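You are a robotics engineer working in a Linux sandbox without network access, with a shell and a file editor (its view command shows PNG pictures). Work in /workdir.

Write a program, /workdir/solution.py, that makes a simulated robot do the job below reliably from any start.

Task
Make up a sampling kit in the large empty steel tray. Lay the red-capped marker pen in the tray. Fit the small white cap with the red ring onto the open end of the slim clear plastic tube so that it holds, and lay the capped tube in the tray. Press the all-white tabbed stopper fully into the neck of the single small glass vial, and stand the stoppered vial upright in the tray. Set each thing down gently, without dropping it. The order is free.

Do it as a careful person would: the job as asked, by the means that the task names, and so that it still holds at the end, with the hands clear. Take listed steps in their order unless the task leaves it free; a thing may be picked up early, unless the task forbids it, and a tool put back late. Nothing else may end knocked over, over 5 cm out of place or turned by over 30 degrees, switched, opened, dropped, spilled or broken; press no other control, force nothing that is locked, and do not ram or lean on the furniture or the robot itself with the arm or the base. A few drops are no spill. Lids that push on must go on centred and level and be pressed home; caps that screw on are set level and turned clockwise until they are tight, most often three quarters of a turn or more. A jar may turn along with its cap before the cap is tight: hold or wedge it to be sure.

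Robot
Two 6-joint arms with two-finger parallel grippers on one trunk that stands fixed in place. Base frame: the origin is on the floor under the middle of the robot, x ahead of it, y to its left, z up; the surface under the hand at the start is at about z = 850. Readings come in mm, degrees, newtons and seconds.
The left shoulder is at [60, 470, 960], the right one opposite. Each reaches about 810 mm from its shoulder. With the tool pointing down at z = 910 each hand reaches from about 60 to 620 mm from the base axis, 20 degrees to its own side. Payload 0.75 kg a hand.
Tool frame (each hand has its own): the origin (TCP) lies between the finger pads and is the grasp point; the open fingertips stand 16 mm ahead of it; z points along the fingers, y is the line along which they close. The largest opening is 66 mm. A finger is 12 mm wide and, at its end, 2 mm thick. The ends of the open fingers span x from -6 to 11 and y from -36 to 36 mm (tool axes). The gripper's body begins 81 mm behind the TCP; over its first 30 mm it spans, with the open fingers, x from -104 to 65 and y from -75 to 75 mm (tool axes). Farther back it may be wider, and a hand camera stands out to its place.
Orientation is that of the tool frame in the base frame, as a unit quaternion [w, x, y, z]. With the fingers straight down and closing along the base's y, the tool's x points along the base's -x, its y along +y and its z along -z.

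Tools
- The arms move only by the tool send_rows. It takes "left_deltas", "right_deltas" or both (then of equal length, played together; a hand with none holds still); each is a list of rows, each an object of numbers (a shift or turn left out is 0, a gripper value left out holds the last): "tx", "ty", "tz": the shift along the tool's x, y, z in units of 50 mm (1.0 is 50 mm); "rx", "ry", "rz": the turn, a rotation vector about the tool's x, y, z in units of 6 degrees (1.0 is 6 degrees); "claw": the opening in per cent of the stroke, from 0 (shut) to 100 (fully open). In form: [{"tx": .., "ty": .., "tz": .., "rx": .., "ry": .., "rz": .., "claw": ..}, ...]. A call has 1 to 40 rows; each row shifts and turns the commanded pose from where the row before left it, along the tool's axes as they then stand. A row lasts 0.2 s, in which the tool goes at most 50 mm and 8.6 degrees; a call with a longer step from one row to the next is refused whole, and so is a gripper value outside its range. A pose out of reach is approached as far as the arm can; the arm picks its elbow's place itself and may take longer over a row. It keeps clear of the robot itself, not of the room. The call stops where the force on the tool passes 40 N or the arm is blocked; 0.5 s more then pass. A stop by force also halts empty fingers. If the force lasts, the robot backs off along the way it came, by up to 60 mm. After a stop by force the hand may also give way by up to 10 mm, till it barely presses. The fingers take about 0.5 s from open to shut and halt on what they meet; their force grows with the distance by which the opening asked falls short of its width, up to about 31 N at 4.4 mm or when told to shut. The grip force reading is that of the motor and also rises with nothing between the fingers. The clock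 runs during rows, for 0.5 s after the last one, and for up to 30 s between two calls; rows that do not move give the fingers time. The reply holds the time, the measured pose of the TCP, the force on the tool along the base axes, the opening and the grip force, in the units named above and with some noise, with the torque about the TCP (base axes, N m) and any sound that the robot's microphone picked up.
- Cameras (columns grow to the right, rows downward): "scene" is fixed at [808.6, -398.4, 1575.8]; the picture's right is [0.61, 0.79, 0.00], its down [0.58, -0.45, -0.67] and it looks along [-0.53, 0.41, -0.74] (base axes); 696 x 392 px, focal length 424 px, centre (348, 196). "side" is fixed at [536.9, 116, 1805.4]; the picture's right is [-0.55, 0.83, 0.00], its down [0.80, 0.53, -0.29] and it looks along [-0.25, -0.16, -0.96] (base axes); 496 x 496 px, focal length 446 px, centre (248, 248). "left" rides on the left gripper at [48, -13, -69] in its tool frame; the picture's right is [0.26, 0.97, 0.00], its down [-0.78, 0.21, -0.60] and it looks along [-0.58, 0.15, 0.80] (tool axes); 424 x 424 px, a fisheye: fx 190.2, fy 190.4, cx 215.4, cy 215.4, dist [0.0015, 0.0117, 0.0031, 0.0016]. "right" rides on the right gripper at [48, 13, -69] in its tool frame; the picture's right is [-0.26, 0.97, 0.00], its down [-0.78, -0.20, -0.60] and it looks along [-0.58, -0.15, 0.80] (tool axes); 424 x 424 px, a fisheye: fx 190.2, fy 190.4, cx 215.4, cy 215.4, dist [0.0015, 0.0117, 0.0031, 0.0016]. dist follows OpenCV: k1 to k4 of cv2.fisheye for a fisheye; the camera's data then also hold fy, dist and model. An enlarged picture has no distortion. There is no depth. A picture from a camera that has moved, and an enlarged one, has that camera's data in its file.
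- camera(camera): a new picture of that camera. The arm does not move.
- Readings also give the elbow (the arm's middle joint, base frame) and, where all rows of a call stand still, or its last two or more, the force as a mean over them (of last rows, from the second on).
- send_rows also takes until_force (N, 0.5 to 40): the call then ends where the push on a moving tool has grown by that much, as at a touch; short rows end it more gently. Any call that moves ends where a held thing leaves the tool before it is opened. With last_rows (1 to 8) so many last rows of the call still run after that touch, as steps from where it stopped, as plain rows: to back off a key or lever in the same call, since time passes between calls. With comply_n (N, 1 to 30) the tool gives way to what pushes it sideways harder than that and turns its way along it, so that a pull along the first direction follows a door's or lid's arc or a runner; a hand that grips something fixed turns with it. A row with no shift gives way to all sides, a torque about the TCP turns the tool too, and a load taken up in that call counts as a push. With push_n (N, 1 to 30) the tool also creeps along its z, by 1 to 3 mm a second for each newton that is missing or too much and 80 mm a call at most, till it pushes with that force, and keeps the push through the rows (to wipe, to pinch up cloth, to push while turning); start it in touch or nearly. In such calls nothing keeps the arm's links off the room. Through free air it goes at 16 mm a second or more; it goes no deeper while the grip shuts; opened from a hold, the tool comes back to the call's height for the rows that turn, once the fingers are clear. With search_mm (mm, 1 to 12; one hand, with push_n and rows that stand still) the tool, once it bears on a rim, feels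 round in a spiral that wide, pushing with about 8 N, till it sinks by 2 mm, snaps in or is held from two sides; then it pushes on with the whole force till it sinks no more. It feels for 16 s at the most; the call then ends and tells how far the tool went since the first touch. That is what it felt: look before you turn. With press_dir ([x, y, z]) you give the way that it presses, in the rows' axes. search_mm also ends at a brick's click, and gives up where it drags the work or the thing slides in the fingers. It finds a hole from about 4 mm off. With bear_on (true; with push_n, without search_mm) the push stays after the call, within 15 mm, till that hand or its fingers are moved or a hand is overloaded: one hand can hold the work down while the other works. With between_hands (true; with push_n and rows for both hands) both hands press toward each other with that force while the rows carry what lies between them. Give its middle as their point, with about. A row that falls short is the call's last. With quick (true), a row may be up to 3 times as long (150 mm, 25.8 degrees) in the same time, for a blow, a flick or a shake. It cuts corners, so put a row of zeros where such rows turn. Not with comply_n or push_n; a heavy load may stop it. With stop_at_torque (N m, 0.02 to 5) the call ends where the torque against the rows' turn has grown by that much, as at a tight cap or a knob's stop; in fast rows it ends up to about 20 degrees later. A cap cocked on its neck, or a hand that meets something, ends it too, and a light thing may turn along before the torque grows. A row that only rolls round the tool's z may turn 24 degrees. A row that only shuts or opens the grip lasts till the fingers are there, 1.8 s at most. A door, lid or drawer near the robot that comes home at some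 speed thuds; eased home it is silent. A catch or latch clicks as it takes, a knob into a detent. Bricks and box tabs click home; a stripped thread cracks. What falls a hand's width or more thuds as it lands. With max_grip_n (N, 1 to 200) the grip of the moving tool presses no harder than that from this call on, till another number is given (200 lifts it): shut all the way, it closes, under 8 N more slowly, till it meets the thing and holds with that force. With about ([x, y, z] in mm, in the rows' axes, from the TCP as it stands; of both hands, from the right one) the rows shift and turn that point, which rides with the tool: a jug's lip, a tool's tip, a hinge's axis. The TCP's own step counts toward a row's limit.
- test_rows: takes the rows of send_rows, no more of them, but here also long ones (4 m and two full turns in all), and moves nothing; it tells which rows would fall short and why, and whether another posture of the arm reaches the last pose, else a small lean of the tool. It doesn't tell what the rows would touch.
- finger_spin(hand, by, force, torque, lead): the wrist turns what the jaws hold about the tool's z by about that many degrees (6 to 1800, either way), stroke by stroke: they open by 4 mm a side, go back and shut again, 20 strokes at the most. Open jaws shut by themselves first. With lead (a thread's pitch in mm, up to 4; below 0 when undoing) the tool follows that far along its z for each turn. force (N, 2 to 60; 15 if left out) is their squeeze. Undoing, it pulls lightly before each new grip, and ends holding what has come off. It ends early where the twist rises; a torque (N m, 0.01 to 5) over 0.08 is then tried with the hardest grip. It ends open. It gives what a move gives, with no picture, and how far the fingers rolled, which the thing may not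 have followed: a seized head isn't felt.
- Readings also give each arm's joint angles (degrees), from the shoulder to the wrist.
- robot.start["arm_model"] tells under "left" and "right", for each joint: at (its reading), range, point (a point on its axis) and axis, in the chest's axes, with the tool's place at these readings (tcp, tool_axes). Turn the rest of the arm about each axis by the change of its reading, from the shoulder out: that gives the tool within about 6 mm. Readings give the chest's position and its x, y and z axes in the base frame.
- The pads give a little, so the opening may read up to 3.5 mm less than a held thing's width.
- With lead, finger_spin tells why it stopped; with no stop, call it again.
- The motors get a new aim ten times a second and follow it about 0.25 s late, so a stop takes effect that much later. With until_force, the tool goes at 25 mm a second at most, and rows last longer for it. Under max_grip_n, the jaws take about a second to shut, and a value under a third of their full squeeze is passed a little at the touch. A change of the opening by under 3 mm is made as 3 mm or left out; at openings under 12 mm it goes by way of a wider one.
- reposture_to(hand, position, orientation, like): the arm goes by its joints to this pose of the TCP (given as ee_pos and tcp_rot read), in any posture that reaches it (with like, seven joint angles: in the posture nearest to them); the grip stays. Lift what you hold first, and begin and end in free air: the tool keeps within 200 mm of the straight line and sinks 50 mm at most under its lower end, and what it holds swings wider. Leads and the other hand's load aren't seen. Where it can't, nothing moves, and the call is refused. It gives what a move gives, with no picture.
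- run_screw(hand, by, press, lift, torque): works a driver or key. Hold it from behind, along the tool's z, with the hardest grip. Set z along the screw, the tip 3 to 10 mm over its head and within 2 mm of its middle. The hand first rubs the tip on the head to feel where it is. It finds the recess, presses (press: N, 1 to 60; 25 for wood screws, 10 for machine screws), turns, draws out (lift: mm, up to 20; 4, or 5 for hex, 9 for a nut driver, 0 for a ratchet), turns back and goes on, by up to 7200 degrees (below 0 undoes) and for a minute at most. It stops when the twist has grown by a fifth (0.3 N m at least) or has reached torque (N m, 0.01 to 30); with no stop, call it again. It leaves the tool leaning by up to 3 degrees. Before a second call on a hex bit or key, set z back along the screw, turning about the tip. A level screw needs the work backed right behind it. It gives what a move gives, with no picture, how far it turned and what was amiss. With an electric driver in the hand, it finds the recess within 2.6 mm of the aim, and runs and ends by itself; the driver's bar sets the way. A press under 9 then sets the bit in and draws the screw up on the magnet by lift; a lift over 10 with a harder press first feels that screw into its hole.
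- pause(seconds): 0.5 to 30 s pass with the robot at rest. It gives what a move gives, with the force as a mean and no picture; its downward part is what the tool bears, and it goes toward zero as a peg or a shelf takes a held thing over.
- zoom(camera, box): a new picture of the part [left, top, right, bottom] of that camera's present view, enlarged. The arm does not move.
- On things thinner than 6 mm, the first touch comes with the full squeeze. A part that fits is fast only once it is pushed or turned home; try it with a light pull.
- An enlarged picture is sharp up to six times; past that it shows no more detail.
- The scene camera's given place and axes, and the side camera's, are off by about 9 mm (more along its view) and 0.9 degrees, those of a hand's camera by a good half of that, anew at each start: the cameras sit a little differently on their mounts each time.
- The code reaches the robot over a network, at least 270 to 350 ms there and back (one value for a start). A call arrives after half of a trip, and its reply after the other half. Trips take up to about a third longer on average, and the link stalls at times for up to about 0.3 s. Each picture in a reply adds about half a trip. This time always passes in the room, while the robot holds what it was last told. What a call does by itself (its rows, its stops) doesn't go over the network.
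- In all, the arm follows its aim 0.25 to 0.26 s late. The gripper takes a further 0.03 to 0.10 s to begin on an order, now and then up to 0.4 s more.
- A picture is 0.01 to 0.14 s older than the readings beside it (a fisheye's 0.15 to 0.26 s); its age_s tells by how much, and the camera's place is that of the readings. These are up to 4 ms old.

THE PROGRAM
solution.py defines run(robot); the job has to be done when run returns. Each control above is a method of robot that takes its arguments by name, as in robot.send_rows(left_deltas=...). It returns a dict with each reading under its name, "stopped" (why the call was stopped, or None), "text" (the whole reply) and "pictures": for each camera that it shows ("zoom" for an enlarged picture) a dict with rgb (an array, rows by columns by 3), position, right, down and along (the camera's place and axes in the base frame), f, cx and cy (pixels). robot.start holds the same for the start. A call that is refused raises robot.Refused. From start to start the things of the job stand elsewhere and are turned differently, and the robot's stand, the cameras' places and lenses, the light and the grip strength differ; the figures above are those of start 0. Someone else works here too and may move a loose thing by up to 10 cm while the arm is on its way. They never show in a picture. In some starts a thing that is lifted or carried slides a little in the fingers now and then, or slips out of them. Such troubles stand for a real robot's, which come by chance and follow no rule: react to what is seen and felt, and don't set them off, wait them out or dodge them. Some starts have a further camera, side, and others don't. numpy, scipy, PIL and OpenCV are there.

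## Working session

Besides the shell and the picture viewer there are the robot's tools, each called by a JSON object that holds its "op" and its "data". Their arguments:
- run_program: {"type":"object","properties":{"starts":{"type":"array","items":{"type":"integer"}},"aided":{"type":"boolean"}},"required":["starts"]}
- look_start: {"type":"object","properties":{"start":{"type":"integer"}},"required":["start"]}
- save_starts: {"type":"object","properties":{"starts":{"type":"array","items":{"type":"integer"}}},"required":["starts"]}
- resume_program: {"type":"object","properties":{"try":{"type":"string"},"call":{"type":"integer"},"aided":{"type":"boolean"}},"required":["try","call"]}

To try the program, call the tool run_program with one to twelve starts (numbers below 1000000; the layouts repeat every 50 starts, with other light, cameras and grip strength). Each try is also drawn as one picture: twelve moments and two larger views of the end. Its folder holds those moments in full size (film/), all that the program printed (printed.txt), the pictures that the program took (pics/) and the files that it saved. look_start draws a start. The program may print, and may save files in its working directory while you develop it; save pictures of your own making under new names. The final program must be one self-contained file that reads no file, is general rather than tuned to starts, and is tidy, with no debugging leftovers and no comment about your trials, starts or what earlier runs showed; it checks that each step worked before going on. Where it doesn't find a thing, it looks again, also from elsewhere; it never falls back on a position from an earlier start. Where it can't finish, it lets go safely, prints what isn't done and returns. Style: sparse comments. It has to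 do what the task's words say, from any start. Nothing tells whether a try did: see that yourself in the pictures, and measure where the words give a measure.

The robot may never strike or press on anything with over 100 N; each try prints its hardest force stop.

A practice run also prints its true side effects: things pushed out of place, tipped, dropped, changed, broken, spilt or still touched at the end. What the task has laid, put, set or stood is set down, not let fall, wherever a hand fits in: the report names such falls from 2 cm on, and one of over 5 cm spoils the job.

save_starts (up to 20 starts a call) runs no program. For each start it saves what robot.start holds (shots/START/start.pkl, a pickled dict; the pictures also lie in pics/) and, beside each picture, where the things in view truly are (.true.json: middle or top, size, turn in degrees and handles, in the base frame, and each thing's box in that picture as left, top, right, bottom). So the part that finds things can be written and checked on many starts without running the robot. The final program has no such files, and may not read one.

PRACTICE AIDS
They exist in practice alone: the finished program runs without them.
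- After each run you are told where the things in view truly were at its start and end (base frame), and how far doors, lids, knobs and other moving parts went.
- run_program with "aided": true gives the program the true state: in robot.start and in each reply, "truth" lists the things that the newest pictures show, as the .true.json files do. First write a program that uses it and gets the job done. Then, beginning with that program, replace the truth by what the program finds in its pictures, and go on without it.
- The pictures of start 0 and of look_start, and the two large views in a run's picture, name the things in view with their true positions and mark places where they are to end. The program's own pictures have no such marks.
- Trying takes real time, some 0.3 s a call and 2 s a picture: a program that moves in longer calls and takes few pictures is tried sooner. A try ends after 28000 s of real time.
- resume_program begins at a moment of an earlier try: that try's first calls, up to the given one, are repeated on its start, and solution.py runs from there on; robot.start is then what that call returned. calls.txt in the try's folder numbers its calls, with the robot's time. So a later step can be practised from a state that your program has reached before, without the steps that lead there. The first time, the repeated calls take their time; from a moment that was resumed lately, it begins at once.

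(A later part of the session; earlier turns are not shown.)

```bash
cd /workdir; cat src/50_calibration.py src/60_things.py src/70_handling.py
```

```text
# Calibration: the fingertips tell where a hand's camera sits, and looks at the tray tell the joints' errors.

CORNERS = np.array([(x, y, 20.5, 0) for x in (-100, 100) for y in (-60, 60)])


def learn_fingers(arm):
    view, shape = View(arm.view(arm.hand[:3, 3], 52).data, arm.mount), finger_outline(arm.width)
    guesses = pose(grid(range(-12, 13, 8), range(-12, 13, 8), range(-18, 19, 3)))
    score, place = best_fit(view, shape, [p for _, p in sweep(view, shape, guesses, 8, 0.7)[:6]],
                            [10] * 3 + [0.05] * 3, (10, 8, 6, 4, 3, 2))
    if score > 0.6:
        arm.mount = pose(-place[:3, 3]) @ arm.mount
    return score > 0.6


class Calibration:
    def __init__(self, arms, tray):
        self.arms, self.tray, self.seen = arms, tray, []
        self.doubt = np.concatenate([Arm.DOUBT, Arm.DOUBT, [15, 15, 2]])
        self.errors, self.spread = np.zeros(27), np.diag(self.doubt ** 2)

    def tray_at(self, errors):
        return shifted(self.tray @ pose(axes=yawed(errors[26])), [*errors[24:26], 0])

    def relative(self, arm, joints, errors):
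        """The tray in the camera's frame."""
        own = errors[:24].reshape(2, 12)[self.arms.index(arm)]
        return inverse(arm.hand_at(joints, own) @ arm.mount) @ self.tray_at(errors)

    @staticmethod
    def offsets(relative, reference):
        """How far apart the corners show, in units of a sighting's scatter."""
        corners, others = placed(relative, CORNERS)[..., :3], placed(reference, CORNERS)[..., :3]
        distance = np.linalg.norm(others, axis=-1, keepdims=True)
        return ((unit(corners) - unit(others)) * distance / (0.6 + distance / 400)).reshape(-1, 12)

    def postures(self, arm, count=6000):
        """Joint angles from which the whole tray shows well."""
        place = RANDOM.uniform([220, -330, BENCH + 110], [560, 330, BENCH + 230], (count, 3))
        axes = turn(RANDOM.uniform(-50, 50, (count, 3)) * [1, 1, 0]) @ yawed(RANDOM.uniform(-180, 180, count)) @ DOWN
        hands = pose(place, axes)
        joints, balls = arm.joints_for(hands), placed(hands, hand_balls(STROKE))
        sight = (hands @ arm.mount)[:, :3, 3] - self.tray[:3, 3]
        joints = joints[arm.chain.allows(joints, 8) & ((balls[..., 2] - balls[..., 3]).min(1) > BENCH + 100)
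                        & ((balls[..., 0] + balls[..., 3]).max(1) < 590)
                        & (unit(sight)[:, 2] > 0.6) & (np.linalg.norm(sight, axis=1) < 400)]
        corners = placed(self.relative(arm, joints, self.errors), CORNERS * [1.1, 1.1, 1, 1])[..., :3]
        hidden = behind_fingers(apply(arm.mount, corners), arm.mount[:3, 3], STROKE)
        return joints[np.all((unit(corners)[..., 2] > 0.6) & (unit(corners)[..., 1] < 0.5) & ~hidden, 1)]

    def next_posture(self, arm):
        joints = self.postures(arm)
        relative = self.relative(arm, joints, self.errors)
        slopes = np.stack([10 * self.offsets(self.relative(arm, joints, self.errors + 0.1 * step), relative)
                           for step in np.eye(27)], -1)
        gain = np.linalg.slogdet(np.eye(12) + slopes @ self.spread @ np.swapaxes(slopes, 1, 2))[1]
        return joints[np.argmax(gain + RANDOM.uniform(0, 0.5, len(gain)))]

    def sight(self, arm, joints, picture, count):
        view = View(picture, np.eye(4), lambda p: behind_fingers(apply(arm.mount, p), arm.mount[:3, 3], STROKE))
        guesses = [self.relative(arm, joints, errors)
                   for errors in RANDOM.multivariate_normal(self.errors, 2 * self.spread, count)]
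        found = [place for _, place in sweep(view, TRAY, guesses, 40, 2, level=False)[:8]]
        score, place = best_fit(view, TRAY, found, [15] * 3 + [6] * 3, (5, 4, 3, 3, 2, 2, 1.5))
        return [(arm, joints, place)] if score > 0.5 else []

    def misses(self, errors):
        return np.vstack([self.offsets(self.relative(arm, joints, errors), place) for arm, joints, place in self.seen])

    def solve(self):
        def residuals(errors):
            off = self.misses(errors)
            return np.append(off / (1 + (off ** 2).sum(1, keepdims=True) / 30) ** 0.25, errors / self.doubt)

        if self.seen:
            result = least_squares(residuals, self.errors)
            self.errors, self.spread = result.x, inverse(result.jac.T @ result.jac)
        for arm, errors in zip(self.arms, self.errors[:24].reshape(2, 12)):
            arm.errors = errors

    def run(self):
        """Whether both arms' sightings agree on one tray."""
        pictures = []
        for arm in self.arms:
            for _ in range(10):
                if sum(entry[0] is arm for entry in self.seen) < 7:
                    arm.travel(arm.hand_at(self.next_posture(arm)), 100)
                    picture = arm.view().data
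                    pictures.append((arm, arm.joints, picture))
                    self.seen += self.sight(*pictures[-1], 200)
                    self.solve()
            arm.park()
        self.seen = [entry for taken in pictures for entry in self.sight(*taken, 10)]
        self.solve()
        agreed = [entry[0] for entry in self.seen] and np.linalg.norm(self.misses(self.errors), axis=1) < 5
        return all(sum(entry[0] is arm and good for entry, good in zip(self.seen, agreed)) >= 6 for arm in self.arms)


# Where the things are, and how they can be held.

SPINS = pose(axes=yawed(np.arange(0, 360, 12)))
REGION = grid([170, 680], [-400, 400], [BENCH])


def grips(heights, pitches, depth):
    """Hand poses in a thing's frame: the fingertips pass a point of its axis by depth, at a pitch to that axis."""
    height, pitch = grid(heights, [*pitches, *(-p for p in pitches if p)]).T
    return pose(np.outer(height, UP), turn(np.outer(pitch, [0, 1, 0])) @ DOWN) @ along(depth)


def resting(height, pitch=0, middle=0):
    return pose([0, 0, BENCH + height], turn([0, pitch, 0])) @ along(-middle)


class Thing:
    """Its place is None while it is held or lost. A thing that takes a part has a second shape, with the part on."""

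    def __init__(self, name, shapes, rests=(), width=None, holds=None, spins=SPINS):
        self.name, self.shapes, self.rests, self.width, self.grips, self.spins = name, shapes, rests, width, holds, spins
        self.place, self.joined, self.set_down = None, False, False

    @property
    def shape(self):
        return self.shapes[self.joined]

    @property
    def middle(self):
        return apply(self.place, self.shape.middle)

    @property
    def upright(self):
        return self.place[2, 2] > 0.9

    @property
    def rest(self):
        return min(self.rests, key=lambda rest: abs(rest[2, 2] - self.place[2, 2]), default=None)

    def settle(self, place):
        """Takes this place, tilted as in the nearest of the thing's rests."""
        self.place, axis = place, place[:3, 2]
        if self.rests:
            level = unit([*axis[:2], 0]) * abs(self.rest[0, 2]) + self.rest[2, 2] * UP
            self.place = spun(place, turn_between(axis, level), self.middle)

    def candidates(self, view, rests, taken, count=3):
        """The likeliest places of the thing in a wide view."""
        shape, large = self.shape.from_afar, self.shape.radius > 40
        cell = min(100 if large else 60, (view.eye[2] - BENCH) / 6)
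        spots = grid(np.arange(160 + cell / 2, 680, cell), np.arange(-400 + cell / 2, 400, cell), [0])
        turned = [pose(axes=yawed(yaw)) @ rest for rest in rests
                  for yaw in range(0, 360, 5 if large else 360 if abs(rest[2, 2]) > 0.99 else 20)]
        found = []
        for _, place in sweep(view, shape, shifted(np.array(turned), spots[:, None]).reshape(-1, 4, 4), cell,
                              2.2 if large else 1, taken=taken)[:200]:
            middle = apply(place, shape.middle)
            if len(found) < count and all(np.linalg.norm(middle - apply(p, shape.middle)) > 20 for p in found):
                found.append(place)
        return [fit(view, shape, place, [5, 5, 0.01, 0.01, 0.01, 4], (4, 3, 2)) for place in found]

    def locate(self, view, doubt):
        """Support and pose of the best match within doubt mm of the thing's place."""
        steps = 12 * np.arange(-round(doubt / 12), round(doubt / 12) + 1)
        yaws = [0] if self.upright and self.shape.radius < 40 else np.arange(-doubt, doubt + 1, 3) / 2
        expected = self.place if self.rest is None else shifted(
            self.place, (apply(self.rest, self.shape.middle) - self.middle) * UP)
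        guesses = np.array([spun(expected, yawed(yaw), self.middle) for yaw in yaws])
        guesses = shifted(guesses, grid(steps, steps, [-3, 0, 3])[:, None]).reshape(-1, 4, 4)
        found = sweep(view, self.shape, guesses, 12, 0.5 + self.shape.radius / 120)
        return best_fit(view, self.shape, [self.place, *(place for _, place in found[:8])],
                        [doubt, doubt, 2, 0.5, 0.5, 4 + doubt / 4], expected=expected)


def find_tab(view, stopper):
    """The stopper's pose, turned about its axis to where the tab shows."""
    return max(stopper @ pose(axes=yawed(np.arange(0, 360, 3))), key=lambda place: support(view, TAB, place))


def things_of_the_job():
    across, above = (45, 60, 75, 90, 105, 120, 135), (0, 12, 24, 36, 48)
    return [Thing('tray', [TRAY], [resting(0)]),
            Thing('marker', [MARKER], [resting(9, 90)], 18, grips((-42, -20, 0, 40), across, 4.5)),
            Thing('cap', [CAP], [resting(0), resting(8.5, 87, 14)], 18, grips([19.5], above, 3)),
            Thing('vial', [VIAL, STOPPERED], [resting(0), resting(12, 90, 22)], 24, grips([25], (0, 15, 30, 40, 50), 6)),
            Thing('stopper', [STOPPER], [resting(0), resting(8, 73, 6)], 20, grips([13], above, 3),
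                  SPINS[abs(SPINS[:, 0, 0]) > 0.8]),
            Thing('tube', [TUBE, CAPPED], [resting(9.6, 89, -52)], 17.7, grips((-70, -46, -22), across, 4.5))]


# Finding, taking and setting down.

GAP = 13


class Bench:
    def __init__(self, robot):
        self.robot, self.things, self.corrections = robot, things_of_the_job(), {}
        self.tray, self.marker, self.cap, self.vial, self.stopper, self.tube = self.things
        self.arms = self.left, self.right = [Arm(robot, side, self.things) for side in ('left', 'right')]

    @property
    def loose(self):
        parts = [self.cap] * self.tube.joined + [self.stopper] * self.vial.joined
        return [thing for thing in self.things[1:] if thing not in parts]

    def overview(self, camera):
        for arm in self.arms:
            arm.park()
        picture = mosaic(self.robot, camera, REGION)
        return View(picture, shifted(given_place(picture), self.corrections.get(camera, np.zeros(3))))

    def calibrate(self):
        for arm in self.arms:
            learn_fingers(arm)
        self.tray.place = self.tray.candidates(self.overview('scene'), self.tray.rests, ())[0]
        calibration = Calibration(self.arms, self.tray.place)
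        if not calibration.run():
            raise Trouble('the looks at the tray do not agree')
        self.corrections['scene'] = calibration.tray_at(calibration.errors)[:3, 3] - self.tray.place[:3, 3]

    def survey(self):
        """Finds every thing and has a close look at it."""
        view = self.overview('scene')
        self.tray.place = self.tray.candidates(view, self.tray.rests, ())[0]
        for thing in self.loose:
            if thing.place is None:
                thing.place = thing.candidates(view, thing.rests[:1], self.left.obstacles())[0]
        for thing in sorted(self.loose, key=lambda thing: thing.middle[1]):
            if not self.inspect(thing):
                thing.place = None
        while lost := [thing for thing in self.loose if thing.place is None]:
            self.search(lost[0])

    def wide_views(self):
        for camera in ('scene', 'side'):
            if camera in self.robot.start['pictures']:
                yield self.overview(camera)
        for x, y in grid([280, 430], [-230, -70, 70, 230]):
            arm = self.arms[int(y < 0)]
            hands = pose([x, y, BENCH + 130]) @ SPINS[:, None] @ grips([0], (15, 30), 0)
            costs = arm.effort(hands, STROKE)
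            self.clear_for(arm)
            arm.travel(hands.reshape(-1, 4, 4)[costs.argmin()])
            yield arm.view()

    def search(self, thing):
        for view in self.wide_views():
            for places in zip(*(thing.candidates(view, [rest], self.left.obstacles()) for rest in thing.rests)):
                for thing.place in places:
                    if self.inspect(thing):
                        return
                    thing.place = None
        raise Trouble(f'the {thing.name} is not to be seen')

    def look(self, arm, thing, doubt):
        """The view in which the thing was found again, if it was."""
        view = arm.view() if thing is self.tray else arm.view(thing.middle, thing.shape.radius + doubt)
        score, place = thing.locate(view, doubt)
        if score > 0.3:
            thing.settle(place)
            return view

    def confirm(self, arm, thing, doubt):
        if not self.look(arm, thing, doubt):
            raise Trouble(f'the {thing.name} is not where it was')

    def clear_for(self, arm):
        for other in self.arms:
            if other is not arm:
                other.park()

    def inspect(self, thing):
        hands = thing.place @ SPINS[:, None] @ thing.grips[abs(thing.grips[:, 2, 3] - thing.shape.middle[2]) < 15]
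        costs = np.array([arm.effort(hands @ along(-30), STROKE, thing) for arm in self.arms])
        side, spin, grip = np.unravel_index(costs.argmin(), costs.shape)
        if not np.isfinite(costs.min()):
            return False
        arm = self.arms[side]
        self.clear_for(arm)
        arm.travel(hands[spin, grip] @ along(-50 - thing.shape.radius / 2))
        arm.open(STROKE)
        view = self.look(arm, thing, 24) and self.look(arm, thing, 4)
        if view and thing is self.stopper:
            thing.place = find_tab(view, thing.place)
        return bool(view)

    def room(self, thing, places):
        """How far the thing would be from all others at each place."""
        balls = placed(places, thing.shape.balls)
        return np.min([(other.shape.distance(apply(inverse(other.place), balls[..., :3])) - balls[..., 3]).min(-1)
                       for other in self.things if other is not thing and other.place is not None], 0)

    def places(self, thing, rest, frame, low, high):
        """Free resting places at random in a box of a frame, with their cost."""
        spots = RANDOM.uniform(low, high, (4000, 2))
        places = frame @ pose(np.pad(spots, ((0, 0), (0, 1))), yawed(RANDOM.uniform(0, 360, 4000))) @ rest
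        room = self.room(thing, places)
        return places[room > 5], ((16 - room[room > 5]).clip(0) / 6) ** 2

    def over_tray(self, thing, places, margin):
        centres = apply(inverse(self.tray.place), placed(places, thing.shape.balls)[..., :3])
        return np.all(abs(centres[..., :2]) < np.add([98, 58], margin), (-1, -2))

    def tray_places(self, thing):
        frame = shifted(self.tray.place, [0, 0, 1 - BENCH])
        places, costs = (v[:150] for v in self.places(thing, thing.rests[0], frame, [-85, -45], [85, 45]))
        if thing.shape.radius > 40:
            middles = apply(inverse(self.tray.place), (places @ [*thing.shape.middle, 1])[:, :3])
            costs += ((places[:, :3, 2] @ frame[:3, 1]) / 0.4) ** 2 + ((18 - abs(middles[:, 1])).clip(0) / 14) ** 2
        return places, costs

    def bench_places(self, thing, rest):
        places, costs = self.places(thing, rest, np.eye(4), [260, -140], [420, 140])
        outside = ~self.over_tray(thing, places, 5)
        return places[outside][:80], costs[outside][:80]

    def plan(self, thing, goals, arms, strain=None):
        """The cost, the arm, the hand's poses at the thing and at the next stop, and whether this stop is a goal."""
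        holder = next((arm for arm in self.arms if arm.load is thing), None)
        holds = thing.grips if holder is None else np.concatenate([thing.grips, [inverse(holder.held)]])
        off_middle = ((holds[:, 2, 3] - thing.shape.middle[2]) / 70) ** 2

        def efforts(arm, places, costs, spins=SPINS, strains=off_middle):
            hands = places[:, None, None] @ spins[:, None] @ holds
            return arm.effort(hands, thing.width + GAP, thing) + costs[:, None, None] + strains, hands

        def options(stops, direct):
            for arm, (costs, hands) in stops.items():
                if holder is None:
                    taking, starts = efforts(arm, thing.place[None], np.zeros(1), thing.spins if thing.upright else SPINS)
                    spin, grip = np.unravel_index((taking[0] + costs.min((0, 1))).argmin(), taking[0].shape)
                    cost, start = taking[0, spin, grip], starts[0, spin, grip]
                else:
                    cost, start, grip = 0 if arm is holder else np.inf, None, -1
                stop = np.unravel_index(costs[..., grip].argmin(), costs.shape[:2])
                yield cost + costs[(*stop, grip)], arm, start, hands[(*stop, grip)], direct

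        ends = {arm: efforts(arm, *goals, strains=strain(holds) if strain else off_middle) for arm in arms}
        best = min(options(ends, True), key=lambda option: option[0])
        if best[0] > 4:
            spots = self.bench_places(thing, thing.rests[0])
            relays = {arm: efforts(arm, *spots) for arm in self.arms if arm.load in (None, thing)}
            onward = np.min([(relays[arm][0] + ends[arm][0].min((0, 1))).min((1, 2)) for arm in arms], 0)
            relays = {arm: (costs + onward[:, None, None] + 1, hands) for arm, (costs, hands) in relays.items()}
            best = min(best, *options(relays, False), key=lambda option: option[0])
        return best

    def see_held(self, arm):
        thing = arm.load
        if arm.width < thing.width - 6:
            raise Trouble(f'the {thing.name} is not in the hand')
        hand, shape = arm.hand, thing.shape
        view = arm.view(apply(hand @ arm.held, shape.middle), shape.radius + 6)
        view = View(view.data, arm.mount, lambda points: behind_fingers(points, arm.mount[:3, 3], thing.width))
        guesses = [spun(shifted(arm.held, [x, 0, z]), turn([0, pitch, 0]), np.array([0, 0, -4]))
                   for x, z, pitch in grid([-4, 0, 4], [-3, 0, 3], range(-12, 13, 3))]
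        found = sweep(view, shape, guesses, 6, 0.5 + shape.radius / 120, level=False)
        score, held = best_fit(view, shape, [arm.held, *(place for _, place in found[:12])], [2, 1, 2, 2, 2.5, 2],
                               expected=arm.held)
        if score > 0.35:
            arm.held = held
        return score > 0.35

    def take(self, arm, thing, hand):
        grip = inverse(thing.place) @ hand
        self.clear_for(arm)
        arm.open(thing.width + GAP)
        arm.travel(hand @ along(-45), 55)
        self.confirm(arm, thing, 10)
        arm.reach(thing.place @ grip @ along(-22), within=2.5)
        self.confirm(arm, thing, 5)
        arm.reach(thing.place @ grip, within=1.5, step=8)
        arm.open(0)
        held = inverse(arm.hand) @ thing.place
        arm.load, arm.held = thing, shifted(held, [0, -apply(held, grip[2, 3] * UP)[1], 0])
        thing.place, thing.set_down = None, False
        arm.reach(shifted(arm.hand, 14 * UP), step=7)
        self.see_held(arm)

    def release(self, arm):
        arm.open(arm.load.width + GAP)
        arm.load = None
        arm.reach(arm.hand @ along(-45), step=10)

    def lower(self, arm, place):
        """Brings the load, which hangs over this place, down till it touches."""
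        middle = arm.load.shape.middle
        self.see_held(arm)
        arm.reach(shifted(place @ inverse(arm.held), 7 * UP), within=2.5)
        if arm.sink(apply(arm.held, middle), apply(place, middle) - 12 * UP, 5) < 1:
            raise Trouble(f'the {arm.load.name} found no support')

    def put(self, arm, hand):
        thing, place = arm.load, hand @ arm.held
        self.clear_for(arm)
        arm.travel(shifted(hand, 30 * UP), 30)
        if self.over_tray(thing, place, 0):
            in_tray = inverse(self.tray.place) @ place
            self.confirm(arm, self.tray, 6)
            place[:2, 3] = (self.tray.place @ in_tray)[:2, 3]
        self.lower(arm, place)
        thing.settle(arm.hand @ arm.held)
        thing.set_down = True
        self.release(arm)
        self.confirm(arm, thing, 12)

    def fetch(self, thing, goals, arms, strain=None, wait=False):
        """Gets the thing into a hand that can bring it to a goal, or with wait only to where one can take it."""
        for _ in range(8):
            cost, arm, start, stop, direct = self.plan(thing, goals, arms, strain)
            if not np.isfinite(cost):
                break
            if direct and (start is None or wait):
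                return arm, stop
            if start is None:
                self.put(arm, stop)
            else:
                self.take(arm, thing, start)
        raise Trouble(f'no way to move the {thing.name}')
```

```bash
cd /workdir; cat src/80_job.py; cat tools/harness.py tools/build.py tools/d.py exp/e16.py
```

```text
# The job.

def near_mouth(holds):
    """Favours a level hand on the standing tube, close under its mouth."""
    return ((holds[:, 2, 3] + 23) / 8) ** 2 + ((holds[:, 2, 2] + 0.26) / 0.13) ** 2 - 3


def from_above(holds):
    return ((1 + holds[:, 2, 2]) / 0.1) ** 2


class Job(Bench):
    def stowed(self, thing):
        return (thing.set_down and thing.place is not None and self.over_tray(thing, thing.place, 0)
                and abs(thing.place[2, 2] - thing.rests[0][2, 2]) < 0.2)

    def stow(self, thing):
        self.put(*self.fetch(thing, self.tray_places(thing), self.arms))

    def entries(self, arm, hand, host, mouth):
        """Tries again and again to bring the part into the host's mouth, and yields each time that it is in."""
        def over(height):
            axes = (hand @ arm.held)[:3, :3]
            return pose(apply(host.place, mouth * UP) + height * UP,
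                        turn_between(axes[:, 2], host.place[:3, 2]) @ axes) @ inverse(arm.held)

        arm.travel(over(25), 30)
        for _ in range(5):
            for height, doubt in ((22, 10), (7, 4)):
                arm.reach(over(height), within=2.5, step=5)
                self.see_held(arm)
                self.confirm(arm, host, doubt)
            if arm.sink(arm.held[:3, 3], apply(host.place, (mouth - 6.5) * UP), 6) < 3:
                yield
            arm.reach(shifted(arm.hand, 12 * UP), step=4)
        raise Trouble(f'the {arm.load.name} does not go in')

    def access(self, arm, part, places, seat):
        """How awkward it is for the arm to fit the part to a host at each place."""
        hands = places[:, None, None] @ SPINS[:, None] @ along(seat) @ part.grips
        return (arm.effort(hands, part.width + GAP, part, self.tube, self.vial) + from_above(part.grips)).min((1, 2))

    def stands(self, fitter):
        places, costs = self.bench_places(self.tube, resting(0, 0, -104))
        return places, costs + self.access(fitter, self.cap, places, CAP_SEAT)

    def meeting(self, holder, fitter):
        """Where to stand the tube, and the poses of both hands there."""
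        places, costs = self.stands(fitter)
        stands = (places[:, None] @ SPINS).reshape(-1, 4, 4)
        costs = holder.effort(stands @ inverse(holder.held), self.tube.width) + costs.repeat(len(SPINS))
        options = []
        for k in costs.argsort()[:60]:
            hold, hands = stands[k] @ inverse(holder.held), stands[k] @ along(CAP_SEAT) @ SPINS @ inverse(fitter.held)
            fitter.beside = placed(hold, hand_balls(self.tube.width))
            efforts = fitter.effort(hands, self.cap.width + GAP)
            options.append((costs[k] + efforts.min(), stands[k], hold, hands[efforts.argmin()]))
        cost, *poses = min(options, key=lambda option: option[0])
        if not np.isfinite(cost):
            raise Trouble('the hands cannot meet')
        return poses

    def cap_tube(self):
        """One hand stands the tube on its tip, the other presses the cap in till it snaps."""
        cap, tube = self.cap, self.tube
        roles = []
        for holder, fitter in (self.arms, self.arms[::-1]):
            places, costs = self.stands(fitter)
            seats = places @ along(CAP_SEAT), costs
            cost = self.plan(tube, (places, costs), [holder], near_mouth)[0] + self.plan(cap, seats, [fitter], from_above)[0]
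            roles.append((cost, holder, fitter, seats))
        _, holder, fitter, seats = min(roles, key=lambda role: role[0])
        self.fetch(tube, self.stands(fitter), [holder], near_mouth, wait=True)
        self.fetch(cap, seats, [fitter], from_above)
        self.fetch(tube, self.stands(fitter), [holder], near_mouth)
        stand, hold, hand = self.meeting(holder, fitter)
        holder.travel(shifted(hold, 30 * UP), 30)
        self.lower(holder, stand)
        mouth = Thing('mouth', [MOUTH])
        mouth.place = holder.hand @ holder.held
        fitter.beside = placed(holder.hand, hand_balls(tube.width))
        fitter.heard = ''
        for _ in self.entries(fitter, hand, mouth, 0):
            fitter.sink(fitter.held[:3, 3], apply(mouth.place, (CAP_SEAT - 6) * UP), 22)
            if 'snap' in fitter.heard:
                break
        tube.joined = True
        self.release(fitter)
        self.part_hands()

    def stopper_vial(self):
        stopper, vial = self.stopper, self.vial
        if not vial.upright or min(self.access(arm, stopper, vial.place[None], STOPPER_SEAT) for arm in self.arms) > 1:
            places, costs = self.bench_places(vial, vial.rests[0])
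            costs += 3 * np.min([self.access(arm, stopper, places, STOPPER_SEAT) for arm in self.arms], 0)
            self.put(*self.fetch(vial, (places, costs), self.arms))
        seats = (vial.place @ along(LIP + 20))[None], np.zeros(1)
        arm, hand = self.fetch(stopper, seats, self.arms, from_above)
        next(self.entries(arm, hand, vial, LIP))
        seat = pose(vial.place[:3, 3] + STOPPER_SEAT * UP, yawed(heading((arm.hand @ arm.held)[:3, 0])))
        vial.joined = True
        self.release(arm)
        self.press_stopper(arm, seat)

    def press_stopper(self, arm, seat):
        """With a fingertip on either side of the tab."""
        vial = self.vial
        for _ in range(3):
            view = self.look(arm, vial, 6)
            if not view:
                break
            seat = find_tab(view, vial.place @ along(STOPPER_SEAT))
            hands = seat @ pose([-1, 0, 13.7], yawed([0, 180]) @ DOWN)
            hand = hands[arm.effort(hands, 11, vial).argmin()]
            arm.travel(shifted(hand, 25 * UP))
            arm.open(11)
            arm.reach(shifted(hand, 10 * UP), within=1.5, step=5)
            proud = arm.sink(np.zeros(3), hand[:3, 3] - 6 * UP, 12) - 6
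            arm.reach(shifted(arm.hand, 30 * UP), step=6)
            arm.open(vial.width + GAP)
            if abs(proud) < 2.5:
                return self.confirm(arm, vial, 6)
        raise Trouble('the stopper is not home')

    def part_hands(self):
        upper = max(self.arms, key=lambda arm: arm.hand[2, 3])
        upper.park()
        for arm in self.arms:
            arm.beside = np.zeros((1, 4))

    def empty_hands(self):
        for arm in self.arms:
            arm.send([{}] * 2)
            if arm.load and arm.width < arm.load.width - 6:
                arm.load = None
        self.part_hands()
        for arm in self.arms:
            if arm.load:
                self.put(*self.fetch(arm.load, self.bench_places(arm.load, arm.load.rests[0]), [arm]))

    def left_to_do(self):
        marker, tube, vial = self.marker, self.tube, self.vial
        steps = [('lay the marker in the tray', self.stowed(marker), lambda: self.stow(marker)),
                 ('cap the tube', tube.joined, self.cap_tube),
                 ('lay the tube in the tray', self.stowed(tube), lambda: self.stow(tube)),
                 ('stopper the vial', vial.joined, self.stopper_vial),
                 ('stand the vial in the tray', self.stowed(vial), lambda: self.stow(vial))]
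        return {name: action for name, done, action in steps if not done}

    def work(self):
        self.empty_hands()
        if not self.corrections:
            self.calibrate()
        self.survey()
        while steps := self.left_to_do():
            next(iter(steps.values()))()
            if not self.left_to_do():
                self.survey()
        for arm in self.arms:
            arm.park()


def run(robot):
    job = Job(robot)
    for _ in range(3):
        try:
            return job.work()
        except (Trouble, robot.Refused) as trouble:
            print(f'Starting over: {trouble}.')
            say('TROUBLE',trouble)
    print('Not done:', '; '.join(job.left_to_do()))


# ---- dev harness ----
import pickle,time,traceback
FULL={'mouth':'plastic reservoir tube','marker':'marker pen','tube':'plastic reservoir tube','cap':'red-ringed cap','stopper':'white tabbed stopper','vial':'empty glass vial','tray':'steel instrument tray'}
class Log:
    def __init__(s,robot):
        s.r=robot; s.start=robot.start; s.Refused=robot.Refused; s.log=[]; s.tag=None; s.truth={}; s.t=0; s.extra=[]
        s.add('start',{},robot.start)
    def add(s,n,k,r):
        d={a:b for a,b in r.items() if a!='pictures'}
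        d['pics']={c:{a:b for a,b in p.items() if a!='rgb'} for c,p in r.get('pictures',{}).items()}
        s.t=r.get('t',s.t)
        for t in r.get('truth') or []:
            if 'centre' in t: s.truth[t['name']]=t
        s.log.append((n,k,d,s.tag))
        if r.get('stopped'): say('STOP',r['stopped'])
        for a in r:
            if a=='heard': say('SOUND',r[a])
    def __getattr__(s,n):
        if n.startswith('__'): raise AttributeError(n)
        def f(**k):
            r=getattr(s.r,n)(**k); s.add(n,k,r); return r
        return f
    def __reduce__(s): return (_getlog,())
    def save(s): pickle.dump(s.log,open('log.pkl','wb')); pickle.dump(s.extra,open('extra.pkl','wb'))
LOG=None
def _getlog(): return LOG
def say(*a):
    with open('diag.txt','a') as f: print('#%d t%.0f'%(len(LOG.log)-1,LOG.t) if LOG else '',*a,file=f)
def record(kind,**k): LOG.extra.append(dict(kind=kind,call=len(LOG.log)-1,**k))
def err(thing,place):
    t=LOG.truth.get(FULL[thing.name])
    if not t or place is None: return ''
    m={'mouth':-52,'marker':0,'tube':-52,'cap':14,'stopper':10,'vial':22.4,'tray':11}[thing.name]
    return '%s tilt %.1f/%d'%((apply(place,[0,0,m])-t['centre']).round(1),angle(place[:3,2],UP),t['tilt'])
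def wrap(cls,name):
    def deco(f):
        old=getattr(cls,name); setattr(cls,name,lambda *a,**k:f(old,*a,**k))
    return deco
_best=best_fit; LAST=[None]
def best_fit(view,shape,*a,**k):
    r=_best(view,shape,*a,**k); LAST[0]=r; return r
@wrap(Bench,'look')
def _(old,s,arm,thing,*a,**k):
    prior=thing.place; r=old(s,arm,thing,*a,**k); sc,p=LAST[0]
    say('look',arm.side[0],thing.name,a,'%.2f'%sc,'moved',p is not None and (apply(p,thing.shape.middle)-apply(prior,thing.shape.middle)).round(1),'err',err(thing,p))
    record('look',name=thing.name,side=arm.side,hand=arm.hand,mount=arm.mount,width=arm.width,prior=prior,place=p,score=sc,args=a,truth=LOG.truth.get(FULL[thing.name]),shape=[n for n,v in globals().items() if v is thing.shape][0],held=arm.held if arm.load else None); return r
@wrap(Bench,'see_held')
def _(old,s,arm,*a,**k):
    prior=arm.held; thing=arm.load; r=old(s,arm,*a,**k); sc,p=LAST[0]
    say('held',arm.side[0],thing.name,'w%.1f'%arm.width,'%.2f'%sc,'moved',(apply(p,thing.shape.middle)-apply(prior,thing.shape.middle)).round(1),turn_of(p[:3,:3]@prior[:3,:3].T).round(1),'err',err(thing,arm.hand@p))
    record('held',name=thing.name,side=arm.side,hand=arm.hand,mount=arm.mount,width=arm.width,prior=prior,place=p,score=sc,truth=LOG.truth.get(FULL[thing.name]),shape=[n for n,v in globals().items() if v is thing.shape][0]); return r
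@wrap(Calibration,'run')
def _(old,s):
    r=old(s); say('cal',r,len(s.seen),np.linalg.norm(s.misses(s.errors),axis=1).round(1),s.errors[24:]); return r
@wrap(Arm,'reach')
def _(old,s,goal,*a,**k):
    n=len(LOG.log); old(s,goal,*a,**k); record('reach',side=s.side,n=len(LOG.log)-n,off=s.hand[:3,3]-goal[:3,3],q=s.joints,k=k)
@wrap(Bench,'plan')
def _(old,s,thing,*a,**k):
    r=old(s,thing,*a,**k); d=lambda h: h is not None and '%s tilt %.0f'%(h[:3,3].round(),angle(h[:3,2],-UP))
    say('plan',thing.name,'%.1f'%r[0],r[1].side,d(r[2]),'->',d(r[3]),r[4]); return r
@wrap(Arm,'sink')
def _(old,s,point,goal,force):
    n=len(LOG.extra); r=old(s,point,goal,force); E=[e for e in LOG.extra[n:] if e['kind']=='sink']
    say('sink',s.side[0],force,'left %.1f'%r,'n',len(E),'miss',E[-1]['miss'][:2],'max %.1f'%max(np.linalg.norm(e['miss'][:2]) for e in E[len(E)//2:]),'push %.1f'%E[-1]['push'],E[-1]['force'].round(1)); return r
@wrap(Job,'meeting')
def _(old,s,holder,fitter):
    r=old(s,holder,fitter); say('meeting',holder.side,r[0][:3,3],'tilt %.0f'%angle(r[1][:3,2],-UP),'cam up' if r[1][2,0]>0 else 'cam down',holder.joints_for(r[1]).round(),fitter.joints_for(r[2]).round()); return r
@wrap(Job,'left_to_do')
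def _(old,s):
    r=old(s); k=5-len(r)
    if getattr(s,'_k',None)!=k: s._k=k; say('STEP',list(r)[:1]); checkpoint(freeze(s),str(k))
    return r
def checkpoint(state,name):
    pickle.dump(state,open(f'state_{name}.pkl','wb')); say('CHECKPOINT',name)
def freeze(b):
    return dict(things={t.name:t.place for t in b.things},joined={t.name:t.joined for t in b.things},down={t.name:t.set_down for t in b.things},corr=b.corrections,start={k:v for k,v in b.robot.start.items()},truth=LOG.truth,
        arms=[dict(errors=a.errors,mount=a.mount,held=a.held,load=a.load and a.load.name,joints=a.joints,width=a.width,beside=a.beside) for a in b.arms])
def thaw(cls,robot,file):
    d=pickle.load(open(file,'rb')); robot.start=d['start']; b=cls(robot); b.corrections=d['corr']; LOG.truth={**d['truth'],**LOG.truth}
    for t in b.things: t.place=d['things'].get(t.name); t.joined=d.get('joined',{}).get(t.name,False); t.set_down=d.get('down',{}).get(t.name,False)
    for a,s in zip(b.arms,d['arms']): a.__dict__.update(s); a.load=s['load'] and getattr(b,s['load'])
    return b
np.set_printoptions(precision=2,suppress=True,linewidth=200)
_run=run
def run(robot):
    global LOG
    robot=LOG=Log(robot)
    try: _run(robot)
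    except Exception: say(traceback.format_exc()); raise
    finally: robot.save(); say('end; cpu %.0f'%time.process_time())
import sys,glob
args=[a for a in sys.argv[1:] if not a.startswith('-')]
fs=sorted(glob.glob('/workdir/src/*.py'))+args
if '--final' not in sys.argv: fs.append('/workdir/tools/harness.py')
s=''.join(open(f).read() for f in fs)
compile(s,'solution.py','exec'); open('/workdir/solution.py','w').write(s); print(len(s.splitlines()),'lines')
import sys,re,glob
# brief diag
for run in [r for a in sys.argv[1:] for r in sorted(glob.glob('/workdir/runs/'+a+'*'))]:
    print('==',run[14:]); out=[]
    for l in open(run+'/diag.txt'):
        l=l.rstrip(); w=l.split()
        if not l.startswith('#'): print(l); continue
        k=w[2]
        if k in('look','held'):
            sc=float(re.search(r' (\d\.\d\d) moved',l).group(1)); m=re.search(r'err \[(.*?)\] tilt ([\d.]+)/(\d+)',l)
            mv=re.search(r'moved \[(.*?)\]',l); mv=max(abs(float(x)) for x in mv.group(1).split()) if mv else 0
            bad=sc<.44 or (k=='held' and mv>2.5) or (m and max(abs(float(x)) for x in m.group(1).split())>8)
            if bad: print(re.sub(r' +',' ',l))
        elif k=='sink':
            if w[4] in('6','22','12'): print(' '.join(w[:1]+w[2:9]))
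        elif k=='plan':
            if 'inf' in l: print(l)
        elif k=='CHECKPOINT': pass
        elif k=='cal': print(' '.join(w[:5]),'max',max(float(x) for x in re.search(r'\[(.*?)\]',l).group(1).split()))
        else: print(re.sub(r' +',' ',l))


def run(robot):
    b=thaw(Job,robot,'/workdir/runs/026_start1/state_1.pkl')
    try:
        while steps := b.left_to_do():
            next(iter(steps.values()))()
        b.survey(); say(list(b.left_to_do()))
    except Trouble as t: say('TROUBLE',t)
```

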